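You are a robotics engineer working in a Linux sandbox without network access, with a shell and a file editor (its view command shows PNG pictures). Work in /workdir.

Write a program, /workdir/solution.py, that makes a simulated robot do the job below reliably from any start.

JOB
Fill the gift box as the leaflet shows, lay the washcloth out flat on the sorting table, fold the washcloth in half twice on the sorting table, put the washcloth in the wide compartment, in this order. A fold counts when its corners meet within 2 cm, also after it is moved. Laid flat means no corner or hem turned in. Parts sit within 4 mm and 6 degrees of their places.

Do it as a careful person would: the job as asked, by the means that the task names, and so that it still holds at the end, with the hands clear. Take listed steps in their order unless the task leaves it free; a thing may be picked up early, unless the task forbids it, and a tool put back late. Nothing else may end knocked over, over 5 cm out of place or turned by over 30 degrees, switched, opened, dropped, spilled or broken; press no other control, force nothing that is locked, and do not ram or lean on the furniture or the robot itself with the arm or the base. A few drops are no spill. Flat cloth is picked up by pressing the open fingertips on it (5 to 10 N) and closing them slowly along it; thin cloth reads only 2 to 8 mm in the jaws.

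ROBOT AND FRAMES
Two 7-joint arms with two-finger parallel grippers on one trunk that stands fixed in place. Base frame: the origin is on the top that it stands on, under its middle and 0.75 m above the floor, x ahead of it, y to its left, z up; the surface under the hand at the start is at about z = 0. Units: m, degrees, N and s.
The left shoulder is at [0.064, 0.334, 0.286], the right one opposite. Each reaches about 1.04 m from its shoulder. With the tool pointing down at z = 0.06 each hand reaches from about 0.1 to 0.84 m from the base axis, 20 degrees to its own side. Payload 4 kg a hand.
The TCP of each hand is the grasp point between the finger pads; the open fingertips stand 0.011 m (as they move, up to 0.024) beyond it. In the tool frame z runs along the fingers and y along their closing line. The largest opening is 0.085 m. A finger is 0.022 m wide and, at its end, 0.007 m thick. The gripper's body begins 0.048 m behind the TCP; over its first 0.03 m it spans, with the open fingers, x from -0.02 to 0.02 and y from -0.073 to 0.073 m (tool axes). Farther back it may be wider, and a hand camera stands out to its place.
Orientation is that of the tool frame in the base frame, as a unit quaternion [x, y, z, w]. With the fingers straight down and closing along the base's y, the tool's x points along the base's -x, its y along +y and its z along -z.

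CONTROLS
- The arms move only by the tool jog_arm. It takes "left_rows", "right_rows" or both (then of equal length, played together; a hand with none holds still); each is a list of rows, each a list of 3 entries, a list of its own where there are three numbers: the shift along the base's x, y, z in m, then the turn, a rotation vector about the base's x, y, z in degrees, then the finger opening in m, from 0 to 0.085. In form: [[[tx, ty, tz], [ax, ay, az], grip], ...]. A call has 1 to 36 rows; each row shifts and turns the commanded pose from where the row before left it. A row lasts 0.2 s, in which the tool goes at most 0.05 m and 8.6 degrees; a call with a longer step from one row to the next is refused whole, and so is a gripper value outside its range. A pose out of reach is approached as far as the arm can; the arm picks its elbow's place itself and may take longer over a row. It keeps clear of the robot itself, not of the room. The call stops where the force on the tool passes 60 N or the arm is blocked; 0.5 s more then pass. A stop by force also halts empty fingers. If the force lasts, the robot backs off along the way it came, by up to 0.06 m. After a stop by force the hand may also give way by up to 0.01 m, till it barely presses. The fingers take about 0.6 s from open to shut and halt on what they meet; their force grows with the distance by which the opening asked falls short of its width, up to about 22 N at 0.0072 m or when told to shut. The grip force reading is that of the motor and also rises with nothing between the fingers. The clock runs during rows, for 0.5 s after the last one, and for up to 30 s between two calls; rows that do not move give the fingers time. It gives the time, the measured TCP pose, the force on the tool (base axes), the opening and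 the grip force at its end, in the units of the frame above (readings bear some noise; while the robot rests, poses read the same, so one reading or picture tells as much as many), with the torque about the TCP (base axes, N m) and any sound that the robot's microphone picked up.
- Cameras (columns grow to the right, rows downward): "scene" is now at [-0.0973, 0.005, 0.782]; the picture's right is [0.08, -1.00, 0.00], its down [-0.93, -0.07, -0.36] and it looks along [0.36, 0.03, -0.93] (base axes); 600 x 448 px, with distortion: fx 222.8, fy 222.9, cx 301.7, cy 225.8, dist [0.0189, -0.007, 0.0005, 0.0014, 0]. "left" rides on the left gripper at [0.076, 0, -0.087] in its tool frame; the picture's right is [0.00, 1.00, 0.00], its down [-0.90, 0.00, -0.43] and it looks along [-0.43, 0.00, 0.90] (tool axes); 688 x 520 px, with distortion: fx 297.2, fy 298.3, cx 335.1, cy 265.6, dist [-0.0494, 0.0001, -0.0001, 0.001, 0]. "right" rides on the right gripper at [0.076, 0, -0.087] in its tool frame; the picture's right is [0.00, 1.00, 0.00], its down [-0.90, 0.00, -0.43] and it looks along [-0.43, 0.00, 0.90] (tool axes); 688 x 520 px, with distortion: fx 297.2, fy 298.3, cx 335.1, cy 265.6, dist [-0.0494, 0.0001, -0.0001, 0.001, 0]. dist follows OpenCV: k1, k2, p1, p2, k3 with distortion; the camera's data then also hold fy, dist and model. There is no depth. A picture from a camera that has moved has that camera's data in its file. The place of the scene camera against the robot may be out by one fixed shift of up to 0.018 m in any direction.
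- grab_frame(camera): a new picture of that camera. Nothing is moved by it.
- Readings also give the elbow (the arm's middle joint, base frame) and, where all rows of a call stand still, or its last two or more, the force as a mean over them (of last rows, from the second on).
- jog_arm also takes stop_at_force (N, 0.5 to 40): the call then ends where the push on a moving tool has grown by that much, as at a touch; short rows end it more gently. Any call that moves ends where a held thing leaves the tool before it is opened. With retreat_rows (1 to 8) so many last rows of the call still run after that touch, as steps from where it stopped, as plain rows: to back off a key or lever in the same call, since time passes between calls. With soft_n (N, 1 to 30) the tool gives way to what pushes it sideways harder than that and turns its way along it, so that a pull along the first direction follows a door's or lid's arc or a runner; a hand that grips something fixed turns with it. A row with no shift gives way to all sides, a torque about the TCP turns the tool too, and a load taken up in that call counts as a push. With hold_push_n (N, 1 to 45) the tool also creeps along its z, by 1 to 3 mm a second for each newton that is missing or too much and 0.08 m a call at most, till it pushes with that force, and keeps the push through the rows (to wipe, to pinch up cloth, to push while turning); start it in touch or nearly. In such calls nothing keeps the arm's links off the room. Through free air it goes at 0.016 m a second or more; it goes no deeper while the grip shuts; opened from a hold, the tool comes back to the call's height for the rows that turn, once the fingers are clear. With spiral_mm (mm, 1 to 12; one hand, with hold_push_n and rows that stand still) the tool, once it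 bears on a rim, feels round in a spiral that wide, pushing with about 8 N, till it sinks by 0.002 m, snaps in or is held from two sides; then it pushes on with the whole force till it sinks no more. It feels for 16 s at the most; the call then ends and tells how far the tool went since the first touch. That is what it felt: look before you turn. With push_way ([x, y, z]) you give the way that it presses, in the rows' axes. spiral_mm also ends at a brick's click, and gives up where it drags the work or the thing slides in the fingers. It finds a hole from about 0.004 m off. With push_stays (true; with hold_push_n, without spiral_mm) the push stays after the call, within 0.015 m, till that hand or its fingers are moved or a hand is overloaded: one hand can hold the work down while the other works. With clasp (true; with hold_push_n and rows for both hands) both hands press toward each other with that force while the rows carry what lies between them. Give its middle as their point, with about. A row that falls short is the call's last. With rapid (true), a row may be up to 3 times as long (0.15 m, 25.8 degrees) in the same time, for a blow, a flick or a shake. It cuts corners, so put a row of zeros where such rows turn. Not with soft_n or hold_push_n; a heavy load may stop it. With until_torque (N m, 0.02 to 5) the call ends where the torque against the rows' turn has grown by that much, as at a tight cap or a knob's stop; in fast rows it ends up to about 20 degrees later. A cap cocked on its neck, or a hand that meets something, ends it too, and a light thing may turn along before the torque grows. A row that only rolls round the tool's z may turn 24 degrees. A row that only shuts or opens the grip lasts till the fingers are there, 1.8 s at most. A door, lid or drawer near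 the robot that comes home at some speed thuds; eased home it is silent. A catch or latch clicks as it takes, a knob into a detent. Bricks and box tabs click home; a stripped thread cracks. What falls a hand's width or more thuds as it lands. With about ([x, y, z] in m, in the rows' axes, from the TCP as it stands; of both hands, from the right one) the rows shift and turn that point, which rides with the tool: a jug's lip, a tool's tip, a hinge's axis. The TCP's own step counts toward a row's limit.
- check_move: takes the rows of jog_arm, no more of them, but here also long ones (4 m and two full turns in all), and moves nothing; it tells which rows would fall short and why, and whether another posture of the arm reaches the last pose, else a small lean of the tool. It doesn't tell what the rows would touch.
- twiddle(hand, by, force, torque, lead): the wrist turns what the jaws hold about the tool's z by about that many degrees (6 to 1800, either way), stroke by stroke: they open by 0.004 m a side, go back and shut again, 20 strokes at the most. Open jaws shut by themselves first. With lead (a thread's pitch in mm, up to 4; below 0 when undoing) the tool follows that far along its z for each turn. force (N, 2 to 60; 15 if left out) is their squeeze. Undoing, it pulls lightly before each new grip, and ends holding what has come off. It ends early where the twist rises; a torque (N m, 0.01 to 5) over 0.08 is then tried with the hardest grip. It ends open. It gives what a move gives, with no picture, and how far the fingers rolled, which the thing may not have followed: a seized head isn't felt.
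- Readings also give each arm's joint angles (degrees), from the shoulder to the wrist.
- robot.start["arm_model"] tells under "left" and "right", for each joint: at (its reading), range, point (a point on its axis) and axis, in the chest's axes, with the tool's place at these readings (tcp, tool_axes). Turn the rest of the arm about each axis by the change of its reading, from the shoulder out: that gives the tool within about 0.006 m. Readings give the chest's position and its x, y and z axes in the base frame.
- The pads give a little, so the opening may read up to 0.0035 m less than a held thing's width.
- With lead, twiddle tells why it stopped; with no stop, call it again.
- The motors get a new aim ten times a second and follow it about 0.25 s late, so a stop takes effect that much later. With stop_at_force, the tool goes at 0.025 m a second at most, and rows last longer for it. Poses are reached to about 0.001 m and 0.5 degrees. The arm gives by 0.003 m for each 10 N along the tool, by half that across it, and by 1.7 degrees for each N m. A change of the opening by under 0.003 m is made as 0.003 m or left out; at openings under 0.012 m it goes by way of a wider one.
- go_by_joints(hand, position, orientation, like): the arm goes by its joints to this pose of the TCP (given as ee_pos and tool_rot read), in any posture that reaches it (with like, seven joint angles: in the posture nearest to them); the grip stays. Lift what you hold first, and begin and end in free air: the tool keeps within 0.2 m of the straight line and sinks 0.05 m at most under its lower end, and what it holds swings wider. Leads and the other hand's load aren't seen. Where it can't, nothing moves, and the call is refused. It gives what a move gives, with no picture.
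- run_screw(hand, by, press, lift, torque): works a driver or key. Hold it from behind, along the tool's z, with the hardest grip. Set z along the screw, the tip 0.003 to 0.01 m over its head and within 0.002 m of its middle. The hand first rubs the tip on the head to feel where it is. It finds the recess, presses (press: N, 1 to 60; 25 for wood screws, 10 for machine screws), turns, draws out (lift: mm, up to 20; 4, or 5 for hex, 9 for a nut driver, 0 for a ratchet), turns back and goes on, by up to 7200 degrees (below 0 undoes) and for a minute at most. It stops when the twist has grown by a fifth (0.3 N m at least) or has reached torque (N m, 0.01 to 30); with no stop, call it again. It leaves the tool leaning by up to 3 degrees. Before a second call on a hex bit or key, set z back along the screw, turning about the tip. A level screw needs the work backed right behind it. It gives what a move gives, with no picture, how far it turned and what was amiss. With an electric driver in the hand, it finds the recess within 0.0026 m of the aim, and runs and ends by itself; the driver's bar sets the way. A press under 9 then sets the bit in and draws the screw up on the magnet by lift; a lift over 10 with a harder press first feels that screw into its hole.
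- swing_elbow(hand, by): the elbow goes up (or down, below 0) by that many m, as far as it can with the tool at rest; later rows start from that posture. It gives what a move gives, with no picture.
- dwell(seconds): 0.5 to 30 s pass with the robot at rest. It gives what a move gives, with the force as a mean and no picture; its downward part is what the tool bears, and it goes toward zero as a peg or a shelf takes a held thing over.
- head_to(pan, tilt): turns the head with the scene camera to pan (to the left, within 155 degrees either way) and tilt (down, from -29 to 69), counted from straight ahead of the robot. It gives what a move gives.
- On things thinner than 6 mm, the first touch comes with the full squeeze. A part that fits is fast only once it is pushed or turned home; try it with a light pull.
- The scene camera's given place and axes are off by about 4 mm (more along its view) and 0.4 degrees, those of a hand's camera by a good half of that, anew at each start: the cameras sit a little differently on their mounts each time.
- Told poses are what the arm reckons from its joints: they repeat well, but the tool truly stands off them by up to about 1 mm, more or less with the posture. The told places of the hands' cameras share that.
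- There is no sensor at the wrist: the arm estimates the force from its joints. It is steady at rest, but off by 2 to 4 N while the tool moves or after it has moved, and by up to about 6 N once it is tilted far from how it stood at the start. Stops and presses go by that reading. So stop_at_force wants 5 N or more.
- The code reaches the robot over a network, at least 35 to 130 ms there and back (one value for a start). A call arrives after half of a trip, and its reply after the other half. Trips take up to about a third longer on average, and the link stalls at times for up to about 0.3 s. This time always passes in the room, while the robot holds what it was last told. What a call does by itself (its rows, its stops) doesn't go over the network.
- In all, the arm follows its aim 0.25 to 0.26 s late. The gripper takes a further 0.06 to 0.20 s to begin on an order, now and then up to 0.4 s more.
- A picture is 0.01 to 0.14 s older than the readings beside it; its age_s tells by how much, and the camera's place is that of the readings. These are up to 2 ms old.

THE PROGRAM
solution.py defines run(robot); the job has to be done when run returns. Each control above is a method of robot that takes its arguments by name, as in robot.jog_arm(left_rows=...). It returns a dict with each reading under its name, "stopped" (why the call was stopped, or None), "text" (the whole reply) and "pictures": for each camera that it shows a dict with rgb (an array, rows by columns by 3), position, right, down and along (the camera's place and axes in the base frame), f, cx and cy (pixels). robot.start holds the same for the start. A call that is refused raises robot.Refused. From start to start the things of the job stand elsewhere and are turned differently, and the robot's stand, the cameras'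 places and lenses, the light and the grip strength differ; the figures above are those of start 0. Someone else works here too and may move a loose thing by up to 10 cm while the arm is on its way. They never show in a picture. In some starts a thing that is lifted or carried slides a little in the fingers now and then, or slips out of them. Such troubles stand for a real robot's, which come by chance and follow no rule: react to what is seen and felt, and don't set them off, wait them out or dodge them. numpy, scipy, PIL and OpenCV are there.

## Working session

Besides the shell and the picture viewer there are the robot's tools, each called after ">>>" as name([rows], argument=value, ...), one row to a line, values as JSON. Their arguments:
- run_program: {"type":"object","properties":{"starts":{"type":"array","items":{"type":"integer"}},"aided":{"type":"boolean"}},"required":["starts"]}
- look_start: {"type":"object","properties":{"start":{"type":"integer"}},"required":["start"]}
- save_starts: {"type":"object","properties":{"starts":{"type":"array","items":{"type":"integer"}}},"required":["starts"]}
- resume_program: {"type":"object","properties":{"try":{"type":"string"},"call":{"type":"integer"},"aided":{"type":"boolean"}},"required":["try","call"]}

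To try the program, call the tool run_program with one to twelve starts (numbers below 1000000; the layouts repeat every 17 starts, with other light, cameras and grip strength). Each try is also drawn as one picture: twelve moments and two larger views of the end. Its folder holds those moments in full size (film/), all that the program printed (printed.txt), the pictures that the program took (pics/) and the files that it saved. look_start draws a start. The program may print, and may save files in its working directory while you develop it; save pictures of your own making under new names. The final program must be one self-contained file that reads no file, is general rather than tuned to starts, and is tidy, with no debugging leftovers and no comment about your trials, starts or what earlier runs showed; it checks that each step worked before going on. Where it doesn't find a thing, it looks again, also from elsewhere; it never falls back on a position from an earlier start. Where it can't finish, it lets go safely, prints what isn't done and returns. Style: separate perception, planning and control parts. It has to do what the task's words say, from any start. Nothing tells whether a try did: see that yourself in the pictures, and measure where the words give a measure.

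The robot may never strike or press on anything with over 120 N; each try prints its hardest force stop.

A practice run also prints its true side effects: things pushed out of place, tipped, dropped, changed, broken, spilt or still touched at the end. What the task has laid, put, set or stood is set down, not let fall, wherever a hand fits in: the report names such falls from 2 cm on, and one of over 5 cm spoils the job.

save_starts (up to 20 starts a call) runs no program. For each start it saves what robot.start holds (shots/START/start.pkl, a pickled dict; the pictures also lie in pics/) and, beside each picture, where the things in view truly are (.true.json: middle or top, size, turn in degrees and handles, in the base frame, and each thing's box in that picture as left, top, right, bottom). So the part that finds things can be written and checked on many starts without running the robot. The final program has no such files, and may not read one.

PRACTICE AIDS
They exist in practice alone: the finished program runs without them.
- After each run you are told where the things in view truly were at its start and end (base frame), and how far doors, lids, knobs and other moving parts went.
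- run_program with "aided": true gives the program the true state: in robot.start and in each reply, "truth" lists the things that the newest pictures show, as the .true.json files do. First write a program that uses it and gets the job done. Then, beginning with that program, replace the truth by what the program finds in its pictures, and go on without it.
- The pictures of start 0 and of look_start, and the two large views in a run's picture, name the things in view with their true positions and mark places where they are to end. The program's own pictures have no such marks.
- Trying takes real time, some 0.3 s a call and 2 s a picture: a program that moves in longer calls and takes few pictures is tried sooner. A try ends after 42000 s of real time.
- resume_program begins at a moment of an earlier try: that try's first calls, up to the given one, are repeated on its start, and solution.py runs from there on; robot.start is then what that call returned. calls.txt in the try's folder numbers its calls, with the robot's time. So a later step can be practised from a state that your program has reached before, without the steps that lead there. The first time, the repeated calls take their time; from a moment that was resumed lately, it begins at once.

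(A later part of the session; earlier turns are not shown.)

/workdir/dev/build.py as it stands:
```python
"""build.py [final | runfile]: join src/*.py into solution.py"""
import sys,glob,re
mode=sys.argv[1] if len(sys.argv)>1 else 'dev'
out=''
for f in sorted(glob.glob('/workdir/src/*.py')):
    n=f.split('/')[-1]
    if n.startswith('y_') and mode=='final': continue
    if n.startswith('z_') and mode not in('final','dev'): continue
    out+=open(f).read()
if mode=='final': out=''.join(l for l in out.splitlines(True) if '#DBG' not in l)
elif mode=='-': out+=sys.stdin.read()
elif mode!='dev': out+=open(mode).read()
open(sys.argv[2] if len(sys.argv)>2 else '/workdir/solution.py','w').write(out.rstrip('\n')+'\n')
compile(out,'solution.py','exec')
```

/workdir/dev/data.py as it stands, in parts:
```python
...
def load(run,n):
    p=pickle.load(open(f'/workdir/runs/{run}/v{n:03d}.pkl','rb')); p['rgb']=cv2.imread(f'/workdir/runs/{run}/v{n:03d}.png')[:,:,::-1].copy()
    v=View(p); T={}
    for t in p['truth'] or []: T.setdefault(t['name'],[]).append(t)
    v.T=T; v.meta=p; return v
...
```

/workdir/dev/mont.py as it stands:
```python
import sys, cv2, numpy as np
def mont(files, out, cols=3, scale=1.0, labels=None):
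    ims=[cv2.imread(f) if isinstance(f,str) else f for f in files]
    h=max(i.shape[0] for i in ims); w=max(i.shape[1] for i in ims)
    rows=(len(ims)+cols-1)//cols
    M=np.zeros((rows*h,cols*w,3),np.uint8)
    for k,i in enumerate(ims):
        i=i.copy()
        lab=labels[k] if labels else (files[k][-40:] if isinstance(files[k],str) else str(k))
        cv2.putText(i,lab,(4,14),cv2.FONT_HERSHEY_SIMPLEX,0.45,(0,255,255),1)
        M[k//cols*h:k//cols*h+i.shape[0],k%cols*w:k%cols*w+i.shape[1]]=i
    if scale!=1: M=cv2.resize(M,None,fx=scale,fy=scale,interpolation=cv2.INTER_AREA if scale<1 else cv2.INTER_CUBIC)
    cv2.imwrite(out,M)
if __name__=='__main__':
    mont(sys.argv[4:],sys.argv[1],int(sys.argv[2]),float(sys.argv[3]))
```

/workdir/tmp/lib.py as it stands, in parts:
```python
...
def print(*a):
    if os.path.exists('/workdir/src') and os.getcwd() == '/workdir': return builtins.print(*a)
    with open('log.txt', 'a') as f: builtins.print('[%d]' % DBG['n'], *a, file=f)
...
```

```bash
cd /workdir; cat src/k_cloth_plan.py
```

```text
# ======================================================================================
# Planning: the washcloth
# ======================================================================================

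# The cloth is worked on between the camera mast and the post of the right arm.
LANE = at_height(SHOULDER["right"] * 0.45, 0)
HEM_IN_HAND = CLOTH_SIDE - 0.021
SLACK_HEM = HEM_IN_HAND - 0.04


@dataclass
class Pinch:
    """One finger pins the cloth inside its rim and the other sweeps the rim against it."""
    point: np.ndarray
    inward: float
    yaw: float
    lean: np.ndarray
    depth: float = 0.028
    opening: float = 0.038
    height: float = 0.022

    def pose(self, opening, z=0.0):
        pose = Pose.from_tip(at_height(self.point + unit(self.inward) * self.depth, z),
                             self.yaw, self.lean, opening)
        across = pose.rot[:, 1] * np.sign(pose.rot[:, 1] @ unit(self.inward))
        return pose.shifted(-across * opening / 2)


def plan_pinch(room, hand, point, inward, suits=None, lean=0.0, swings=(0, 15, -15), **size):
    """The best pinch of the rim at `point` that is clear and that `suits` what follows."""
    options = sorted(itertools.product(swings, (0, -4, 3), (0, 5, -5, 10, -10, 15, -15)),
                     key=lambda o: abs(o[0]) / 3 + abs(o[1]) + abs(o[2]))
    for swing, more, aside in options:
        way = inward + swing
        for side in (90, -90):
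            pinch = Pinch(point, way, way + side,
                          unit(way) * (lean + more) + unit(way + 90) * aside, **size)
            pinch.yaw = wound(hand, pinch.pose(0.0)).yaw
            poses = [pinch.pose(pinch.opening, 0.003), pinch.pose(0.0, 0.003)]
            if (all(in_reach(hand, pose) for pose in poses + [poses[0].raised(0.07)])
                    and room.clearance(*poses) > 0.002 and (suits is None or suits(pinch))):
                return pinch
    return None


def plan_lane(room):
    """The longest free strip of table through the lane: its far end and its bearing."""
    best = None
    for way in range(-24, 13, 3):
        along = np.arange(0.1, 0.31, 0.005)
        free = room.distance(LANE + along[:, None] * unit(way) + UP * 0.01) > 0.055
        length = along[np.argmin(np.r_[free[:-1], False])]
        if best is None or length - 0.0005 * abs(way + 6) > best[0]:
            best = length - 0.0005 * abs(way + 6), LANE + unit(way) * length, way
    return best[1:]


def plan_way(room, hand, marks, lean=(0, 0, 0), most=40):
    """Poses through `marks`, pairs of a place for the fingertips and a yaw, leant as needed."""
    poses = []
    for tip, yaw in marks:
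        pose = plan_pose(room, hand, tip, yaw, poses[-1].lean * 0.7 if poses else lean,
                         margin=0.01, most=most)
        if pose is None:
            raise Failed("no room to carry the cloth")
        poses.append(pose)
    return poses


def plan_trail(room, lane):
    """The left hand hangs the cloth over the far end of the lane and trails it to the near end."""
    far, way = lane
    marks = [(0.0, 0.385), (0.01, 0.35), (0.12, 0.25), (0.18, 0.195), (0.24, 0.14), (0.33, 0.035)]
    return plan_way(room, "left", [(far - unit(way) * along + UP * z, way + 90 - 60 * along)
                                   for along, z in marks])


def plan_flank_pinches(room, outline, end, held):
    """Pinches for the right hand beside the trail's end, those far off the cloth's diagonal first."""
    axis, options = Frame(held, bearing(end.point - held)), []
    for along in (-0.08, -0.065, -0.05, 0.05, 0.065, 0.08):
        point, way = outline.line(end.index, along - 0.012, along + 0.012)
        options.append((abs(axis.to_local(point)[1]), point, bearing(way) + 90))
    pinches = (plan_pinch(room, "right", point, inward, lambda pinch: 60 < pinch.yaw < 240)
               for _, point, inward in sorted(options, key=lambda option: -option[0]))
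    return filter(None, pinches)


def plan_drape(room, spread, right_yaw):
    """Hung between the hands, the cloth is draped so that its lowest corner lands in the open."""
    shared = [(0.05, 0.31), (0.125, 0.3), (0.125, 0.26), (0.04, 0.2), (-0.025, 0.13)]
    left = [spread.at(-0.115, v, z) for v, z in shared + [(-0.1, 0.04)]]
    right = [spread.at(0.135, v, z) for v, z in shared] + [spread.at(0.115, -0.05, 0.045)]
    return {"left": plan_way(room, "left", [(tip, spread.yaw + 90) for tip in left]),
            "right": plan_way(room, "right", [(tip, right_yaw) for tip in right])}


def plan_nudge(room):
    """Poses that ease the leaflet back where it leaves too little table for the cloth, or None."""
    u, v, _ = room.leaflet.to_local(SHOULDER["right"])
    by = min(0.038, v + POST_RADIUS + CLOTH_SIDE + 0.052)
    if by < 0.008:
        return None
    z = 0.03
    touch = z * LEAFLET_RIDGE / LEAFLET_HEIGHT - 0.011
    return [wound("left", Pose.from_tip(room.leaflet.at(u, touch + push, z), room.leaflet.yaw + 90))
            for push in (-0.015, by)]


def plan_spread(room):
    """Where the flat cloth has most room. The frame's v points from the robot to the leaflet."""
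    side = np.linspace(-1, 1, 11)
    rim = np.concatenate([np.column_stack(pair) for one in (np.ones(11), -np.ones(11))
                          for pair in ((side, one), (one, side))]) * CLOTH_SIDE / 2
    rim = np.column_stack([rim, np.full(len(rim), 0.003)])
    u, v = np.meshgrid(np.arange(-0.08, 0.081, 0.008), np.arange(-0.03, 0.031, 0.002))
    shifts = np.column_stack([u.ravel(), v.ravel(), np.zeros(u.size)])
    best = None
    for turn in range(-12, 13, 3):
        post = Frame(at_height(SHOULDER["right"], 0), room.leaflet.yaw + turn)
        centres = post.to_base(shifts + [-0.05, POST_RADIUS + CLOTH_SIDE / 2 + 0.02, 0])
        points = centres[:, None] + rim @ post.axes
        far_corners = room.to_leaflet(points[:, [0, 10]]).min(1) - 0.008
        mast = np.linalg.norm(points[..., :2], axis=-1).min(1) - POST_RADIUS
        hand = room.to_robot(centres + [0.11, -CLOTH_SIDE / 2, 0.2] @ post.axes, 0.03)
        tight = np.minimum.reduce([room.distance(points).min(1), far_corners, hand])
        score = (np.minimum(tight, 0.02) + 0.15 * np.minimum(mast, 0.05)
                 + 0.1 * np.minimum(room.to_box(points).min(1), 0.04) - 0.0001 * abs(turn))
        if best is None or score.max() > best[0]:
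            best = score.max(), Frame(centres[score.argmax()], post.yaw)
    return best[1]


SIDE = {"left": -1, "right": 1}


def square_yaw(hand, pinch, hem, spread):
    """Yaw at which the hem that leaves a pinch toward `hem` runs untwisted to the other hand."""
    wanted = spread.yaw + 90 + 90 * SIDE[hand]
    pad_end = pinch.inward + math.copysign(90, wrap(hem - pinch.inward))
    return pinch.yaw + wrap(wanted - hem) + wrap(hem - pad_end)


def plan_hem_pinch(room, hand, corner, far_end, spread, either_way=True):
    """A pinch of `corner` that lets the hem toward `far_end` be laid; with its square yaw."""
    hem = bearing(far_end - corner.point)
    wanted = (0, 180) if hand == "left" and either_way else (180,)

    def suits(pinch):
        return any(abs(square_yaw(hand, pinch, hem, spread) - spread.yaw - turn) < 1
                   for turn in wanted)

    pinch = plan_pinch(room, hand, corner.point, corner.inward, suits)
    return pinch and (pinch, square_yaw(hand, pinch, hem, spread))


def plan_set_down(room, hand, tip, square, turn, lean):
    """Pose that sets a held corner down, turned from the `square` yaw by as much of `turn` as fits."""
    for most in (15, 40):
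        for share in (1.0, 0.6, 1.4, 1.8, 0.2):
            pose = plan_pose(room, hand, tip, square + turn * share, lean, (0.0, 0.018), 0.003, most)
            if pose is not None:
                return pose
    raise Failed("no room to set the cloth down")


def plan_stretch(spread, squares, width):
    """Poses in which the hands hold one hem `width` long, with the cloth hanging free."""
    return {hand: Pose.from_tip(spread.at(SIDE[hand] * width / 2 + 0.015, 0.05, 0.29),
                                squares[hand] - 20 * SIDE[hand], unit(spread.yaw - 90) * 5)
            for hand in HANDS}


def plan_lay(room, spread, squares, width):
    """Paths on which both hands hang the cloth by one hem and lay it down on `spread`."""
    hanging = CLOTH_SIDE - 0.02
    marks = [(0.09, 0.04), (0.0, 0.03), (0.0, 0.012), (0.045, -0.03), (0.09, -0.073),
             (0.135, -0.118), (0.18, -0.163), (0.215, -0.2)]
    paths = {}
    for hand, side in SIDE.items():
        def tip(along, z):
            return spread.at(side * width / 2, along - CLOTH_SIDE / 2, z)
        end = plan_set_down(room, hand, tip(hanging + 0.003, 0.008), squares[hand], -45 * side,
                            np.zeros(3))
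        yaws = np.interp([along for along, _ in marks], (0.1, hanging),
                         (squares[hand] - 20 * side, end.yaw))
        paths[hand] = plan_way(room, hand, [(tip(along, hanging + above), yaw)
                                            for (along, above), yaw in zip(marks, yaws)]) + [end]
    return paths


def plan_far_pinches(room, outline, near_yaw):
    """Frame of the flat cloth and, for each hand, a far corner's pinch and square yaw; or None."""
    cloth, half = cloth_frame(outline, near_yaw)[0], CLOTH_SIDE / 2
    far = {hand: outline.corner_near(cloth.at(side * half, half), 0.04) for hand, side in SIDE.items()}
    if None in far.values():
        return None
    plans = {hand: plan_hem_pinch(room, hand, far[hand], far[OTHER[hand]].point, cloth, False)
             for hand in HANDS}
    return (cloth, plans) if all(plans.values()) else None


def plan_shift(room, outline, spread):
    """Poses, one to a row, that slide the flat cloth till its far hem is well within `spread`."""
    cloth = cloth_frame(outline, spread.yaw)[0]
    shift = spread.at(0, CLOTH_SIDE / 2 - 0.008) - cloth.at(0, CLOTH_SIDE / 2)
    end = plan_pose(room, "left", spread.at(0, -0.055), spread.yaw + 270, grips=(0.08,))
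    if end is None:
        raise Failed("no room to slide the cloth")
    return [end.opened(0.08).shifted(-shift * share) for share in np.linspace(1, 0, 6)]


def plan_draw_back(room, cloth, strip, squares):
    """Paths that lift the far hem, draw the cloth onto `strip` and bring the hem half way back."""
    hem, turn = strip.to_local(cloth.at(0, CLOTH_SIDE / 2))[1], strip.yaw - cloth.yaw
    marks = [(cloth, 0.016, CLOTH_SIDE / 2 - 0.017, 0.03, 0.0, -35), (strip, 0.012, hem - 0.012, 0.055, turn, -25),
             (strip, 0.008, 0.172, 0.14, turn, 5), (strip, 0.008, 0.11, 0.125, turn, 20)]
    return {hand: plan_way(room, hand, [
        (frame.at(side * (HEM_IN_HAND - slack) / 2, v, z), squares[hand] + turned + side * twist)
        for frame, slack, v, z, turned, twist in marks]) for hand, side in SIDE.items()}


@dataclass
class Landing:
    """Where a held rim is to be set down: the pinch to undo there, and the way it comes from."""
    pinch: Pinch
    z: float
    back: float

    def beside(self, room, hand, marks):
        tip = self.pinch.pose(0.0, self.z).tip
        return plan_way(room, hand, [(tip + unit(self.back) * along + UP * above, self.pinch.yaw)
                                     for along, above in marks], most=25)

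    def approach(self, room, hand):
        return self.beside(room, hand, ((0.05, 0.065), (0.012, 0.03), (0.004, 0.015)))

    def release(self, room, hand):
        """Down, open and away; the inner finger stays put meanwhile, so that it drags nothing."""
        openings = (0.0, 0.012, 0.022, 0.03, 0.03)
        clear = plan_pose(room, hand, self.pinch.pose(0.0, self.z).tip, self.pinch.yaw,
                          grips=(0.0, openings[-1]), margin=0.004, most=25)
        if clear is None:
            raise Failed("no room to set the fold down")
        poses = [replace(self.pinch, lean=clear.lean).pose(opening, self.z) for opening in openings]
        away = self.beside(room, hand, ((0.03, 0.08),))[0].opened(openings[-1])
        return poses + [poses[-1].raised(0.02), away]


def first_fold_landings(lower, strip):
    """Both far corners go onto the near ones in `lower`, a little toward the second fold's end.

    The layer that ends up inside the second fold takes a shorter way round than the outer one.
    A cloth that has swung off `strip` is held deeper by one hand, which shifts its corners.
    """
    hem = Frame(at_height((lower["left"] + lower["right"]) / 2, 0),
                bearing(lower["right"] - lower["left"]))
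    swing = np.clip(strip.to_local(hem.origin)[0], -0.03, 0.03)
    ahead, skew = 0.012 + 0.2 * swing, 0.25 * swing - 0.001
    return {hand: Landing(Pinch(hem.at(side * (CLOTH_SIDE / 2 + 0.004) - ahead, -skew * side),
                                hem.yaw + 90 + 45 * side, hem.yaw + 180 + 45 * side, np.zeros(3)),
                          0.02, hem.yaw + 75) for hand, side in SIDE.items()}


def second_fold_landing(point, yaw):
    return Landing(Pinch(at_height(point, 0), yaw, yaw + 90, np.zeros(3), 0.037), 0.026, yaw)


def end_pinch(point, yaw, lean=10):
    """The pinch that takes both layers at the end of a cloth folded once along `yaw`."""
    return Pinch(point, yaw + 180, yaw + 90, unit(yaw + 180) * lean, 0.034, 0.045)


def plan_second_fold(room, point, yaw):
    """The pinch at the end near the box, and the poses that draw the cloth on and turn it back;
    None if the box is in the hand's way."""
    for lean in (10, 7):
        pinch = end_pinch(point, yaw, lean)
        if room.clearance(pinch.pose(pinch.opening, 0.003)) > 0.002:
            marks = [(at_height(point + unit(yaw) * along, z), pinch.yaw)
                     for along, z in ((-0.031, 0.05), (0.009, 0.135), (-0.046, 0.125))]
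            return pinch, plan_way(room, "left", marks, pinch.lean)
    return None


def plan_slide(room, strip, point):
    """Poses, one to a row, that slide the cloth away from the box till its end at `point` is free."""
    for length in np.arange(0.015, 0.061, 0.005):
        if plan_second_fold(room, point - unit(strip.yaw) * (length - 0.006), strip.yaw):
            start = plan_pose(room, "left", strip.at(length - 0.075, 0), strip.yaw + 180, grips=(0.06,))
            if start:
                return [start.opened(0.06).shifted(-unit(strip.yaw) * along)
                        for along in np.linspace(0, length, 6)]
    raise Failed("no room to take the end of the cloth")


def plan_strip(room, spread):
    """Where the cloth should lie after its first fold, so that the hand gets at both its ends."""
    best, half = None, CLOTH_SIDE / 2
    rim = [(u, v, 0.01) for u in np.linspace(-half, half, 7) for v in (0, 0.04, 0.09, half + 0.005)]
    for u, v in itertools.product(np.arange(-0.06, 0.031, 0.004), np.arange(-0.04, 0.011, 0.005)):
        strip = Frame(spread.at(u, v), spread.yaw)
        pinch = end_pinch(strip.at(half + 0.003, half / 2), strip.yaw, 7)
        set_down = [Pose.from_tip(strip.at(along - half, aside, z), strip.yaw + 135, grip=0.03)
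                    for along, aside, z in ((0.005, 0.02, 0.02), (0.018, 0.07, 0.085))]
        rooms = [room.distance(strip.to_base(rim)).min() - 0.004,
                 room.clearance(pinch.pose(pinch.opening, 0.003)) + 0.022, room.clearance(*set_down)]
        score = min(*rooms, 0.025) + 0.2 * np.minimum(rooms, 0.04).sum() - 0.02 * abs(u)
        if best is None or score > best[0]:
            best = score, strip, rooms
    print("  strip", ab(best[1].origin), np.round(best[2], 3)) #DBG
    return best[1]


def plan_stow(room, pad, sides):
    """The pinch that takes all four layers at the first fold, toward which the u of `pad` points,
    and the poses that lift the pad, draw it taut over the box's rim and let go of it."""
    box, turn = room.box, wrap(room.box.yaw - pad.yaw)

    def way(pinch, aside):
        start, lean, v = pinch.pose(0.0).tip, unit(box.yaw) * -12, WIDE_MIDDLE + aside - 0.005
        marks = [(start + UP * z, pinch.yaw, pinch.lean) for z in (0.05, 0.11, 0.17)]
        marks += [(box.at(u, v, z), pinch.yaw + turn, lean) for u, z in (
            (-0.09, 0.165), (-0.06, 0.15), (-0.045, 0.125), (-0.01, 0.09), (0.013, 0.05),
            (0.024, 0.027), (0.034, 0.022))]
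        poses = [plan_pose(room, "right", *mark, margin=-1) for mark in marks]
        return poses if all(poses) else None

    for aside in (0.025, 0.035, 0.01):
        pinch = plan_pinch(room, "right", pad.at(sides[0] / 2, aside), pad.yaw + 180,
                           lambda pinch: way(pinch, aside), 12, (0,), depth=0.039, opening=0.053, height=0.05)
        if pinch:
            poses = way(pinch, aside)
            end = poses[-1]
            undo = Pinch(end.tip + unit(box.yaw) * pinch.depth, box.yaw + 180, end.yaw, end.lean, pinch.depth)
            release = [undo.pose(opening, end.tip[2] + 0.1 * opening) for opening in (0.02, 0.028, 0.028)]
            return pinch, poses, release + [release[-1].raised(0.03), release[-1].raised(0.09)]
    raise Failed("the folded cloth is out of reach")


def plan_tuck(room, stack):
    """Poses that press on the pad and slide its corners, now at `stack`, into the box's corner,
    and poses that then pat them down."""
    def at(corner, inset, z, grip):
        tip = box.at(corner[0] + inset[0], corner[1] - inset[1], BOX_FLOOR + z)
        return wound("right", Pose.from_tip(tip, box.yaw + 180, lean, grip))

    box, home = room.box, (BOX_HALF - BOX_WALL + 0.001) * (-1, 1)
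    for size in range(0, 13, 2):
        lean = unit(box.yaw + 180) * size
        if in_reach("right", at(home, (0.028, 0.05), 0.011, 0.03)):
            break
    slide = [(stack, 0.06), (stack, 0.013), (home, 0.013), (home, 0.045)]
    return ([at(corner, (0.047, 0.05), z, 0.03) for corner, z in slide],
            [at(home, (0.028, 0.026), z, 0.0) for z in (0.055, 0.011, 0.03, 0.09)])


def plan_fetch(room, point, spread):
    """Poses that gather up the cloth at `point` in the wide compartment and carry it to the table."""
    box = room.box
    u, v, _ = np.clip(box.to_local(point), (-0.025, WIDE_MIDDLE - 0.04, 0), (0.025, WIDE_MIDDLE + 0.04, 0))
    pinch = Pinch(box.at(u + 0.03, v), box.yaw + 180, box.yaw + 90, np.zeros(3), 0.06, 0.06, 0.06)
    marks = [box.at(u, v, 0.32), spread.at(0.03, 0.03, 0.32), spread.at(0.0, 0.03, 0.05)]
    return pinch, plan_way(room, "right", [(tip, box.yaw + 135) for tip in marks])
```

```bash
cd /workdir; cat tmp/gap113.py; cat tmp/head.py; ls tmp/r*.py; cat tmp/r22.py; cat dev/lg.sh dev/callof.sh; cat tmp/stats.py
```

```text
exec(open('/workdir/dev/data.py').read())
import builtins,re; print=builtins.print
for d in sorted(glob.glob('runs/113_*')):
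    N=[int(re.match(r'\[(\d+)',l).group(1)) for l in open(d+'/log.txt') if 'INBOX' in l]
    if len(N)<2: continue
    run,n=d[5:],N[-1]; v=seen(run,n); B=v.T['gift box'][0]; room=Room(); room.box=box=Frame(at_height(B['centre'],0),B['yaw'])
    o=find_cloth(v,room,0.024); mid,sides=cloth_frame(o,box.yaw-90); pad=mid.moved((*(-sides/2),0.028))
    C=pad.to_local(np.array(v.T['washcloth'][0]['own_corners']))*1e3; C=C[np.argsort(C[:,2])]
    out=''
    for k in (3,2):
        g=corner_gap([seen(run,n-k),v,v],pad,sides); out+='| %.0f %s '%(g*1e3,(DBG['gap']*1e3).round(1))
    print(run[-3:],'true u',C[:,0].round(),'v',C[:,1].round(),'%.0f'%np.linalg.norm((C[:,None]-C)[...,:2],axis=2).max(),out)


def setup113(robot):
    arms, room = Arms(robot), Room()
    arms.mount["left"] = np.array([1.23e-03, 6.4e-04, 4.4e-05, -2.57e-03, -3.73e-03, 9.99e-03])
    arms.mount["right"] = np.array([0.00389, -0.00154, -0.00395, -0.00251, -0.00958, 0.01088])
    room.box = Frame(np.array([0.327, -0.419, 0]), -45)
    room.leaflet = Frame(np.array([0.394, -0.023, 0]) - unit(49) * 0.0965, -41)
    w = ClothWork(arms, room); w.make_room()
    return arms, room, w

def stereo(w, target, yaw):
    base = plan_view(w.room, "left", target, 0.17, [yaw])
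    for shift in ((0, 0), (0.035, 0), (-0.035, 0), (0, 0.03)):
        w.look_from("left", base.shifted(P(*shift)))
    print("stereo", ab(target), fold_report())


def variant(V):
    n = int(open('/workdir/tmp/count').read()); open('/workdir/tmp/count', 'w').write(str(n + 1)); print(V[n]); return V[n]



def setup_from(robot, run, upto=10 ** 6):
    import glob
    arms, room, T = Arms(robot), Room(), {}
    for f in sorted(glob.glob('/workdir/runs/%s/v*.pkl' % run))[:upto]:
        p = pickle.load(open(f, 'rb'))
        arms.mount[p['camera']], arms.cast[p['camera']] = p['mount'], p['cast']
        for t in p['truth'] or []: T[t['name']] = t
    L, B = T['gift leaflet'], T['gift box']
    room.leaflet = Frame(at_height(L['centre'], 0) - unit(L['yaw'] + 90) * 0.0965, L['yaw'])
    room.box = Frame(at_height(B['centre'], 0), B['yaw'])
    w = ClothWork(arms, room)
    w.lane, w.spread = plan_lane(room), plan_spread(room); w.strip = plan_strip(room, w.spread)
    return arms, room, w

def order_by_height():
    C = true_corners(); b, t = int(C[:, 2].argmin()), int(C[:, 2].argmax())
    if (t - b) % 4 == 1: DBG['order'] = [b, (b - 1) % 4, (b + 2) % 4, t]
    elif (t - b) % 4 == 3: DBG['order'] = [b, (b + 1) % 4, (b + 2) % 4, t]
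    else: print("order?", C.tolist())
tmp/r1.py
tmp/r10.py
tmp/r11.py
tmp/r12.py
tmp/r13.py
tmp/r14.py
tmp/r15.py
tmp/r16.py
tmp/r17.py
tmp/r2.py
tmp/r20.py
tmp/r21.py
tmp/r22.py
tmp/r3.py
tmp/r4.py
tmp/r5.py
tmp/r6.py
tmp/r7.py
tmp/r8.py
tmp/r9.py
tmp/reg1.py
tmp/reg2.py
tmp/rib.py

def rel(turn=0):
    C = np.array([ab(c) for c in true_corners()])[DBG['order']]; C[:, :2] -= C[0, :2]
    return fold_report()[0][12:] + ' ' + str((C * 1000).round().astype(int).tolist()).replace(' ', '')

def run(robot):
    run, Vs = variant(eval(open('/workdir/tmp/jobs').read()))
    arms, room, w = setup_from(robot, run)
    def look():
        outline = find_cloth(w.view_compartment(), room, 0.024); log_outline(arms, "right", outline)
        if 'order' not in DBG: order_by_height()
        L = room.box.to_local(outline.points)
        print('  =', rel(), np.round(room.box.to_local(true_corners())[DBG['order'][0]], 3).tolist()[:2], 'u %.3f %.3f v %.3f %.3f' % (L[:, 0].min(), L[:, 0].max(), L[:, 1].min(), L[:, 1].max()))
        return outline
    try:
        look()
        for V in Vs:
            print(V); box = room.box
            way = box.yaw + (180 if V['side'] == 'E' else 90)
            corner = box.at(-0.086, 0.1395, BOX_FLOOR)
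            back = -unit(way); aside = unit(box.yaw + (-90 if V['side'] == 'E' else 0))
            def at(d, z): return wound("right", Pose.from_tip(corner + back * (d + 0.011) + aside * V.get('along', 0.06) + UP * z, way, back * V.get('lean', 12), V.get('grip', 0.05)))
            z = V.get('z', 0.005); d0 = 0.148
            print('  room %.4f' % room.clearance(at(d0, z), at(d0, 0.03), inside=True), in_reach("right", at(V['d'], z)))
            w.travel("right", at(d0, 0.08))
            arms.go("right", at(d0, 0.04), at(d0, z), step=0.015)
            arms.go("right", at(V['d'], z), at(V['d'], z), step=0.005)
            print('  F', arms.force("right")); arms.look("right")
            arms.go("right", at(d0 - 0.002, z), at(d0 - 0.002, 0.04), at(d0, 0.09), step=0.012)
            look()
    except Exception:
        import traceback; print('CRASH', traceback.format_exc()[-400:])
#!/bin/bash
# lg.sh run start [width]
echo "== $2"; grep -v -E "^\[[0-9]+\] (box|  strip|lane|   hang|   elbow|  tips|  edge|  tip)" runs/$1_start$2/log.txt | sed -E "s/np.float64//g; s/\('open ([0-9.]+) top [0-9.]+', .*\]\]\)/open \1/; s/lean \[ ?-?0\. +-?0\. +0\.\] //; s/\{'left': \((-?[0-9]+)[^}]*\}/\1/; s/; the commanded.*//; s/ +/ /g" | cut -c1-${3:-200}
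#!/bin/bash
# callof.sh rundir pictureNo : the call number of the n-th grab_frame
grep grab_frame /workdir/runs/$1/calls.txt | sed -n "$2p"
import glob,re,sys,numpy as np
np.set_printoptions(linewidth=200,precision=1,suppress=True)
rows=[]
for d in sorted(sum((glob.glob('runs/%s_*'%r) for r in sys.argv[1:]),[])):
    try: L=[l for l in open(d+'/log.txt') if 'FOLD rect' in l or 'INBOX' in l]
    except: continue
    if len(L)<4 or 'INBOX' not in L[-2]: continue
    g=lambda l: np.array(eval(re.search(r'\[\[.*?\]\]',l).group(0)))[:,:2]
    W,E=[np.array(eval(x))[:2] for x in re.search(r'W (\[.*?\]) E (\[.*?\])',L[-4]).groups()]
    rows.append((d[-3:],W,E,g(L[-3]),g(L[-2]),g(L[-1])))
W=np.array([r[1] for r in rows]);E=np.array([r[2] for r in rows]);T,B,F=[np.array([r[k] for r in rows]).astype(float) for k in (3,4,5)]
R=np.stack([T[...,1],-T[...,0]],-1)
gap=lambda X: np.linalg.norm(X[:,:,None]-X[:,None],axis=3).max((1,2))
def ms(n,X): print(n,'mean',X.mean(0).round(1).tolist(),'sd',X.std(0).round(1).tolist())
ms('W',W);ms('E',E);ms('table(rot)',R[:,1:]);ms('stow drift',(B-R)[:,1:]);ms('box',B[:,1:]);ms('tuck',(F-B)[:,1:]);ms('final',F[:,1:])
for n,(i,j) in dict(l10=(1,0),l21=(2,1),l23=(2,3),l30=(3,0),l13=(1,3),l20=(2,0)).items():
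    print(n,*['%s %s+-%s'%(m,(X[:,i]-X[:,j]).mean(0),(X[:,i]-X[:,j]).std(0)) for m,X in (('tab',R),('drift',B-R),('box',B),('fin',F))])
print([r[0] for r in rows]);print(gap(T).round());print(gap(B).round());print(gap(F).round())
for r,a,b in zip(rows,R,B): print(r[0],a[1:].astype(int).tolist(),(b-a)[1:].astype(int).tolist())
```

```bash
cd /workdir; cat dev/data.py dev/sub.py; dev/lg.sh 118 164 170 | sed -n '/\[4[0-9]\]/,$p' | head -50; ls runs/119_start178/ runs/119_start178/pics | tail -30; tail -30 runs/119_start178/calls.txt | cut -c1-150
```

```text
import sys,subprocess,pickle,glob,os
sys.path.insert(0,'/workdir/dev'); os.chdir('/workdir')
subprocess.run('echo "" | python3 dev/build.py - tmp/lib.py',shell=True)
exec(open('/workdir/tmp/lib.py').read())
def load(run,n):
    p=pickle.load(open(f'/workdir/runs/{run}/v{n:03d}.pkl','rb')); p['rgb']=cv2.imread(f'/workdir/runs/{run}/v{n:03d}.png')[:,:,::-1].copy()
    v=View(p); T={}
    for t in p['truth'] or []: T.setdefault(t['name'],[]).append(t)
    v.T=T; v.meta=p; return v
RUNS=['039_start%d'%s for s in (0,3,27,48,67,77)]
def show(v,pts=(),gain=1.6,col=(0,255,0)):
    im=cv2.convertScaleAbs(v.rgb[:,:,::-1].copy(),alpha=gain)
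    for q in v.project(np.reshape(pts,(-1,3))): cv2.circle(im,tuple((q*16).astype(int).tolist()),12,col,-1,cv2.LINE_AA,4)
    return im
from mont import mont
def calibrated(r):
    V={n:load(r,n) for n in range(1,12)}
    g=fit_box([V[n] for n in (1,2,3,4)],spot_box(V[1],(0.38,-0.5)).frame,mount_free=True)
    l=fit_box([V[11]],g.frame,NO_PLAY,True)
    V={n:load(r,n) for n in range(1,12)}
    V={n:v.remounted(g.mount if n<9 else l.mount) for n,v in V.items()}
    cr,cl=white_of(V[2],g.frame),white_of(V[11],g.frame)
    for n,v in V.items(): v.cast=cr if n<9 else cl
    return V,g.frame
np.set_printoptions(precision=1,suppress=True,linewidth=200)
def seen(run,n):
    v=load(run,n); v.cast=v.meta['cast']; w=v.remounted(v.meta['mount']); return w
def gray(a,lo,hi): return cv2.cvtColor((np.clip((a-lo)/(hi-lo),0,1)*255).astype(np.uint8),cv2.COLOR_GRAY2BGR)
def _p(f): return '/workdir/src/'+f+('' if f.endswith('.py') else '.py')
def sub(f,a,b):
    f=_p(f); s=open(f).read(); assert s.count(a)==1,(f,s.count(a),a); open(f,'w').write(s.replace(a,b))
def cut(f,a,b,new=''):
    f=_p(f); s=open(f).read(); i=s.index(a); j=s.index(b,i) if b else len(s); open(f,'w').write(s[:i]+new+s[j:])
[40] box (array([-0.2, 0.2, 0. ]), '0.05', 32)
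[40] placed [-0.7, 0.7, 0.5] y0.0 t0/0.0@45 True [-0. 0.4 0. ]
[40] orange jar t 255.7
[41] lid ('[0.2, -2.3, 3.9] y0.0 t0/1.8@-57', 30)
[42] lid ('[-0.8, -1.3, 1.4] y0.0 t0/2.6@-128', 48)
[42] grasp orange jar Grasp(along=0.0, depth=0.016, lean=0, width=0.037, wide=0.0544) yaws 225 225 room 0.0120 0.0066
[43] gripped 0.0376 [-0.2 -0.3 1.9]
[44] box (array([0.2, 0.2, 0. ]), '0.01', 68)
[44] above [-0.5, 0.1, 0.1] y0.0 t0/0.2@211 op 0.0376
[44] trim [-0.1 -0.8 0.5] -0.41 -> [-0.3 0.5 0.4] 0.10
[44] seat 0.0018 0 0 [-0.2 -0.1 1.2] True
[44] end off [ 0.5 -0. 1.8] -0.10
[45] box (array([-0.1, 0.1, 0. ]), '0.01', 80)
[45] placed [-0.1, 0.5, -0.5] y0.0 t0/0.0@45 True [-0.8 0.5 0. ]
[45] blue jar t 284.9
[46] lid ('[-0.4, -0.2, 3.9] y0.0 t0/1.8@82', 28)
[47] lid ('[-1.0, -1.1, 1.9] y0.0 t0/3.2@-133', 53)
[47] grasp blue jar Grasp(along=0.0, depth=0.016, lean=0, width=0.037, wide=0.0544) yaws -0 -0 room 0.0120 0.0057
[48] gripped 0.0376 [-0.4 0.9 2.1]
[48] jog right t 306.7 [0.656, -0.179, 0.168] goal [0.586, -0.179, 0.167] yaw 0/-0 F [0.1 0. 0. ] op 0.0 stopped in row 5 (right hand): the held thing left the tool
[48] The blue jar needs another try: stopped in row 5 (right hand): the held thing left the tool
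[49] truth [([0.721, -0.082, 0.029], 215.0, 90)]
[51] lid None
[53] lid ('[4.4, -11.9, 21.9] y0.0 t90/31.7@137', 24)
[54] lid None
[56] lid None
[58] lid ('[2.3, -8.8, 18.5] y0.0 t90/38.4@135', 23)
[59] lid ('[-1.8, -0.5, -1.9] y0.0 t90/93.3@128', 37)
[59] The blue jar needs another try: no room to take the blue jar
[60] truth [([0.721, -0.082, 0.029], 215.0, 90)]
[62] lid None
[64] lid ('[6.3, -12.1, 20.4] y0.0 t90/16.5@144', 20)
[65] lid ('[-0.2, -0.4, 0.7] y0.0 t90/91.5@124', 40)
[65] The blue jar needs another try: no room to take the blue jar
[66] truth [([0.721, -0.082, 0.029], 215.0, 90)]
[68] lid None
[70] lid None
[72] lid None
[74] lid None
[74] The blue jar needs another try: the blue jar is not in sight
[75] truth [([0.721, -0.082, 0.029], 215.0, 90)]
[76] lid ('[1.9, -8.4, 17.4] y0.0 t90/39.0@136', 24)
[77] lid ('[-1.9, -0.8, -1.2] y0.0 t90/91.7@129', 38)
[77] The blue jar needs another try: no room to take the blue jar
[78] truth [([0.721, -0.082, 0.029], 215.0, 90)]
[78] Traceback (most recent call last):
 File "solution.py", line 2516, in run
 box.fill(plan_parts(survey.explore(box.look_around)))
 ~~~~~~~~^^^^^^^^^^^^^^^^^^^^^^^^^^^^^^^^^^^^^^^^^^^^^
 File "solution.py", line 2027, in fill
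240_right.json
240_right.png
242_right.json
242_right.png
244_right.json
244_right.png
247_right.json
247_right.png
249_right.json
249_right.png
253_right.json
253_right.png
255_right.json
255_right.png
257_right.json
257_right.png
259_right.json
259_right.png
261_right.json
261_right.png
265_right.json
265_right.png
267_right.json
267_right.png
269_right.json
269_right.png
271_right.json
271_right.png
273_right.json
273_right.png
209 350.0 s grab_frame
210 352.4 s jog_arm
211 352.5 s grab_frame
212 356.4 s jog_arm
213 356.5 s grab_frame
214 369.1 s jog_arm
215 372.1 s jog_arm
216 372.1 s grab_frame
217 373.7 s jog_arm
218 373.8 s grab_frame
219 379.0 s jog_arm
220 379.1 s grab_frame
221 384.3 s jog_arm
222 384.6 s grab_frame
223 387.7 s jog_arm
224 387.8 s grab_frame
225 400.4 s jog_arm
226 403.3 s jog_arm
227 403.4 s grab_frame
228 404.8 s jog_arm
229 404.9 s grab_frame
230 410.1 s jog_arm
231 410.1 s grab_frame
232 415.4 s jog_arm
233 415.4 s grab_frame
234 418.6 s jog_arm
235 418.6 s grab_frame
236 430.9 s jog_arm
237 431.6 s jog_arm
238 432.4 s jog_arm
```

```bash
cd /workdir; python3 dev/mont.py tmp/m.jpg 3 0.8 runs/118_start164/v0{50,51,59}.png runs/119_start178/pics/{213,216,218}_right.png; cat runs/119_start178/printed.txt | head -20; sed -n 165,192p runs/119_start178/calls.txt | tr '\n' ';'; dev/callof.sh 118_start164 49; python3 - <<'E'
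import pickle
p=pickle.load(open('runs/118_start164/v050.pkl','rb'))
for t in p['truth']: print({k:v for k,v in t.items() if k not in('box',)})
E
```

```text
The blue jar needs another try: stopped in row 4 (right hand): the held thing left the tool; the commanded pose is now the measured one
The blue jar needs another try: no room to take the blue jar
The blue jar needs another try: no room to take the blue jar
The blue jar needs another try: no room to take the blue jar
The blue jar needs another try: no room to take the blue jar
Not done: fill the gift box; lay the washcloth flat, fold it twice and put it in the box (the blue jar is not in the box).
165 271.2 s jog_arm;166 273.0 s jog_arm;167 273.0 s grab_frame;168 274.9 s jog_arm;169 274.9 s grab_frame;170 278.1 s jog_arm;171 278.1 s grab_frame;172 283.8 s jog_arm;173 283.8 s grab_frame;174 284.6 s jog_arm;175 286.3 s jog_arm;176 287.3 s jog_arm;177 288.6 s jog_arm;178 289.9 s jog_arm;179 291.8 s jog_arm;180 291.9 s grab_frame;181 293.5 s jog_arm;182 293.5 s grab_frame;183 298.9 s jog_arm;184 299.0 s grab_frame;185 304.2 s jog_arm;186 304.3 s grab_frame;187 305.8 s jog_arm;188 305.8 s grab_frame;189 308.0 s jog_arm;190 308.0 s grab_frame;191 309.9 s jog_arm;192 309.9 s grab_frame;179 308.1 s grab_frame
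{'name': 'long strip', 'centre': [0.266, -0.481, 0.03], 'size': [0.17, 0.003, 0.04], 'yaw': -45.0, 'tilt': 0, 'foot_top_z': [0.01, 0.05]}
{'name': 'short strip', 'centre': [0.286, -0.502, 0.03], 'size': [0.102, 0.003, 0.04], 'yaw': -135.0, 'tilt': 0, 'foot_top_z': [0.01, 0.05]}
{'name': 'short strip', 'centre': [0.245, -0.461, 0.03], 'size': [0.102, 0.003, 0.04], 'yaw': -135.0, 'tilt': 2, 'foot_top_z': [0.01, 0.05]}
{'name': 'pink jar', 'centre': [0.245, -0.421, 0.043], 'size': [0.045, 0.045, 0.067], 'yaw': -7.0, 'tilt': 0, 'foot_top_z': [0.01, 0.077]}
{'name': 'yellow jar', 'centre': [0.285, -0.463, 0.044], 'size': [0.045, 0.045, 0.067], 'yaw': -57.0, 'tilt': 0, 'foot_top_z': [0.01, 0.077]}
{'name': 'green jar', 'centre': [0.325, -0.503, 0.044], 'size': [0.045, 0.045, 0.067], 'yaw': -33.0, 'tilt': 0, 'foot_top_z': [0.01, 0.077]}
{'name': 'purple jar', 'centre': [0.207, -0.459, 0.043], 'size': [0.045, 0.045, 0.067], 'yaw': -109.0, 'tilt': 0, 'foot_top_z': [0.01, 0.077]}
{'name': 'orange jar', 'centre': [0.247, -0.5, 0.043], 'size': [0.045, 0.045, 0.067], 'yaw': -146.0, 'tilt': 0, 'foot_top_z': [0.01, 0.077]}
{'name': 'blue jar', 'centre': [0.452, -0.568, 0.029], 'size': [0.045, 0.045, 0.067], 'yaw': 170.0, 'tilt': 90, 'foot_top_z': [0.003, 0.054]}
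{'name': 'washcloth', 'centre': [0.112, -0.118, 0.021], 'corners': [[0.12, -0.033, 0.019], [0.008, -0.111, 0.009], [0.123, -0.228, 0.029], [0.179, -0.133, 0.016]], 'top_z': 0.062, 'own_corners': [[0.148, -0.15, 0.003], [0.105, -0.043, 0.007], [0.041, -0.136, 0.032], [0.122, -0.224, 0.003]], 'lies_open': 0.28}
{'name': 'sorting table', 'top': [0.362, -0.189, 0.0], 'size': [1.34, 0.715], 'yaw': -45.0}
{'name': 'wide compartment', 'top': [0.366, -0.382, 0.01], 'size': [0.17, 0.17], 'yaw': -45.0}
{'name': 'gift board', 'centre': [0.407, -0.498, 0.01], 'size': [0.42, 0.3, 0.02], 'yaw': -45.0, 'tilt': 0, 'foot_top_z': [0.0, 0.02]}
{'name': 'gift leaflet', 'centre': [0.394, -0.023, 0.133], 'size': [0.42, 0.193, 0.265], 'yaw': -41.0, 'tilt': 0, 'foot_top_z': [0.0, 0.265]}
{'name': 'gift box', 'centre': [0.328, -0.419, 0.031], 'size': [0.178, 0.285, 0.05], 'yaw': -45.0, 'tilt': 0, 'foot_top_z': [0.006, 0.056]}
{'name': 'teal t-shirt', 'centre': [0.607, -0.788, 0.037], 'corners': [[0.644, -0.676, 0.006], [0.515, -0.816, 0.004], [0.583, -0.912, 0.005], [0.677, -0.828, 0.008]], 'top_z': 0.124, 'own_corners': [[0.662, -0.845, 0.002], [0.603, -0.801, 0.001], [0.638, -0.688, 0.001], [0.586, -0.885, 0.001]], 'lies_open': 0.19, 'neck': [0.557, -0.72, 0.005]}[ WARN:0@0.026] global loadsave.cpp:275 findDecoder imread_('runs/119_start178/pics/213_right.png'): can't open/read file: check file path/integrity
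[ WARN:0@0.026] global loadsave.cpp:275 findDecoder imread_('runs/119_start178/pics/216_right.png'): can't open/read file: check file path/integrity
[ WARN:0@0.026] global loadsave.cpp:275 findDecoder imread_('runs/119_start178/pics/218_right.png'): can't open/read file: check file path/integrity
Traceback (most recent call last):
  File "/workdir/dev/mont.py", line 15, in <module>
    mont(sys.argv[4:],sys.argv[1],int(sys.argv[2]),float(sys.argv[3]))
    ~~~~^^^^^^^^^^^^^^^^^^^^^^^^^^^^^^^^^^^^^^^^^^^^^^^^^^^^^^^^^^^^^^
  File "/workdir/dev/mont.py", line 4, in mont
    h=max(i.shape[0] for i in ims); w=max(i.shape[1] for i in ims)
  File "/workdir/dev/mont.py", line 4, in <genexpr>
    h=max(i.shape[0] for i in ims); w=max(i.shape[1] for i in ims)
          ^^^^^^^
AttributeError: 'NoneType' object has no attribute 'shape'
```

View /workdir/tmp/m.jpg

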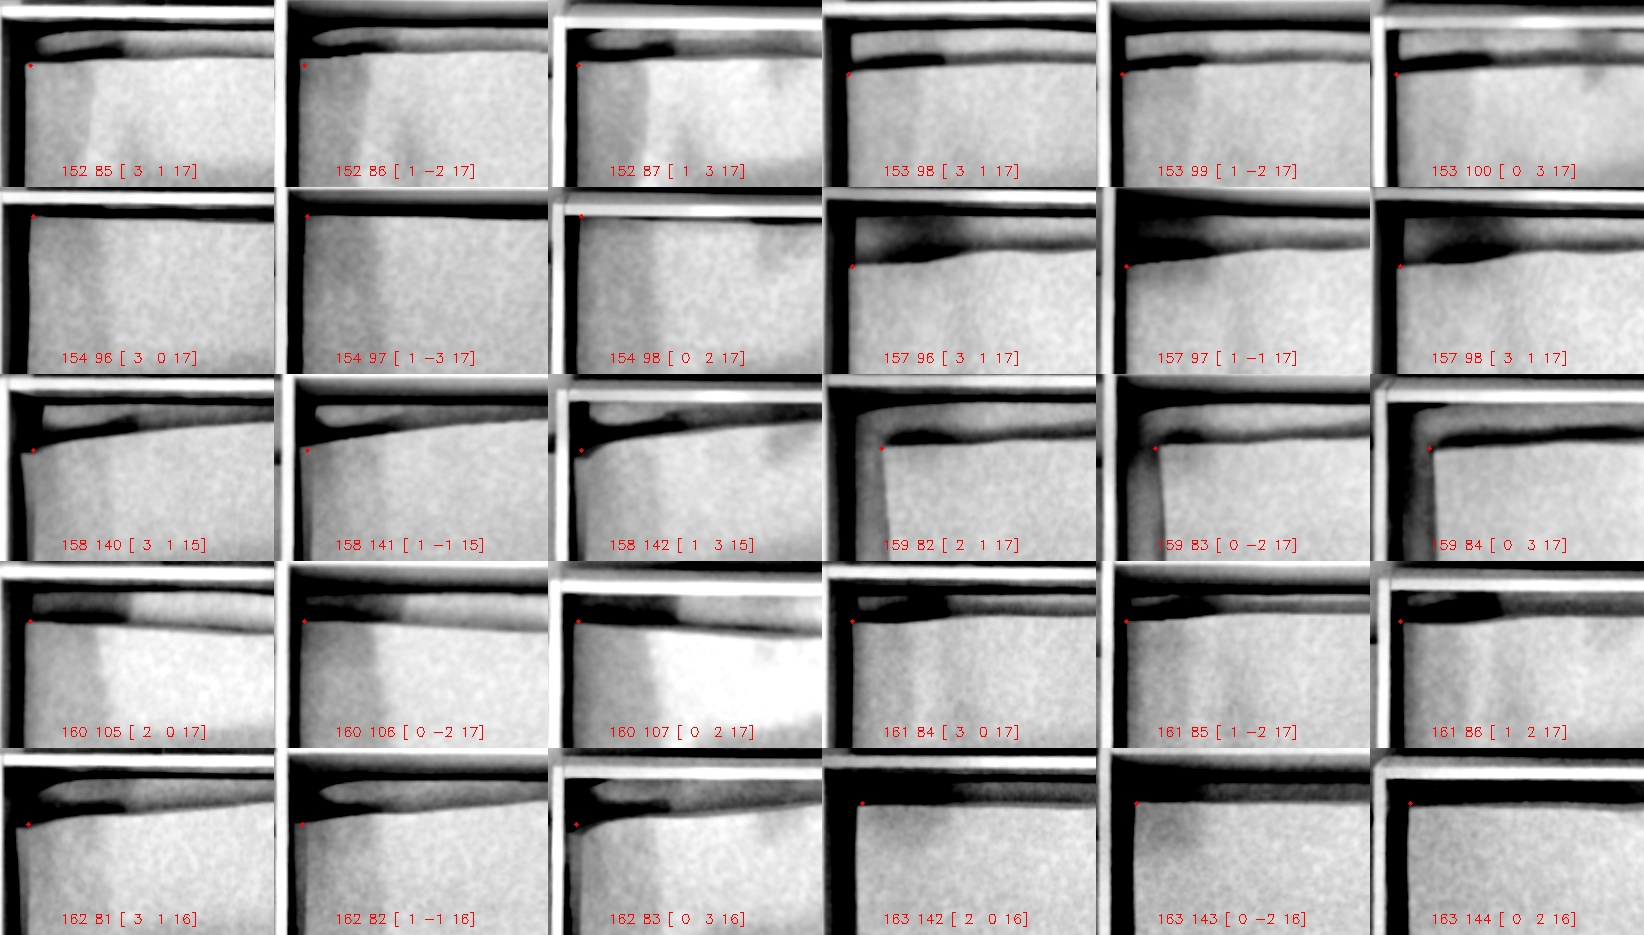

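```bash
cd /workdir; ls runs/119_start178/pics | grep -E "^(18|19)" | grep png | tr '\n' ' '; python3 dev/mont.py tmp/m.jpg 3 0.8 runs/118_start164/v0{50,51,59}.png runs/119_start178/pics/{182,184,186}_right.png
```

```text
180_right.png 182_right.png 185_right.png 191_right.png 198_right.png [ WARN:0@0.038] global loadsave.cpp:275 findDecoder imread_('runs/119_start178/pics/184_right.png'): can't open/read file: check file path/integrity
[ WARN:0@0.038] global loadsave.cpp:275 findDecoder imread_('runs/119_start178/pics/186_right.png'): can't open/read file: check file path/integrity
Traceback (most recent call last):
  File "/workdir/dev/mont.py", line 15, in <module>
    mont(sys.argv[4:],sys.argv[1],int(sys.argv[2]),float(sys.argv[3]))
    ~~~~^^^^^^^^^^^^^^^^^^^^^^^^^^^^^^^^^^^^^^^^^^^^^^^^^^^^^^^^^^^^^^
  File "/workdir/dev/mont.py", line 4, in mont
    h=max(i.shape[0] for i in ims); w=max(i.shape[1] for i in ims)
  File "/workdir/dev/mont.py", line 4, in <genexpr>
    h=max(i.shape[0] for i in ims); w=max(i.shape[1] for i in ims)
          ^^^^^^^
AttributeError: 'NoneType' object has no attribute 'shape'
```

View /workdir/tmp/m.jpg

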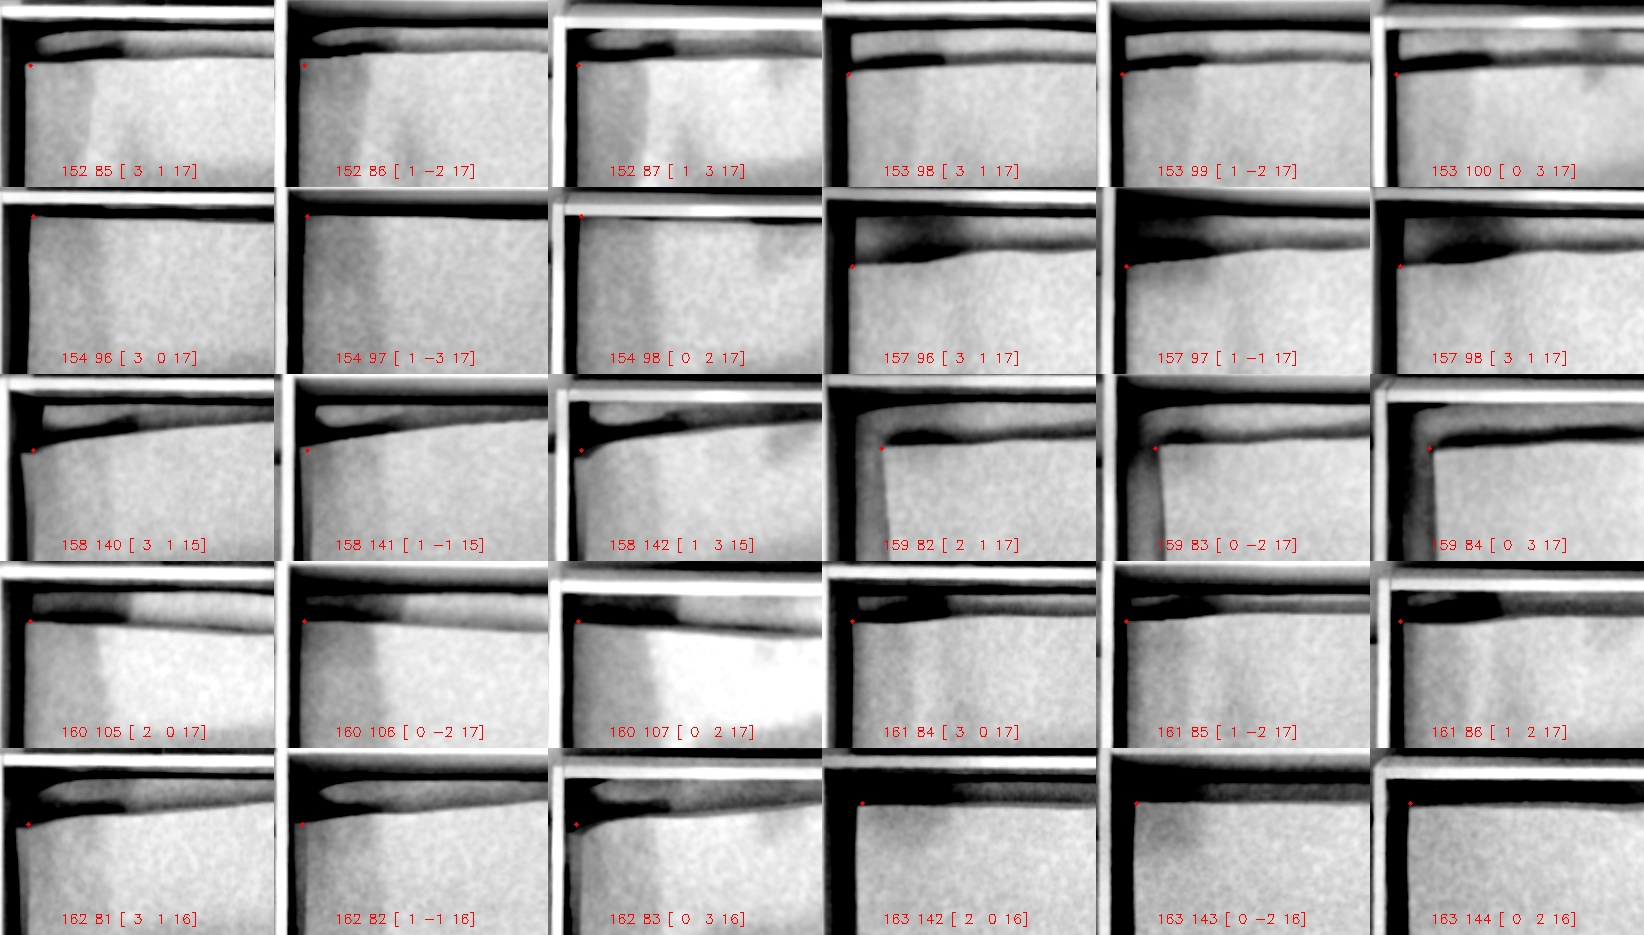

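```bash
cd /workdir; python3 dev/mont.py tmp/m.jpg 3 0.8 runs/118_start164/v0{50,51,59}.png runs/119_start178/pics/{182,185,191}_right.png && echo ok
```

```text
ok
```

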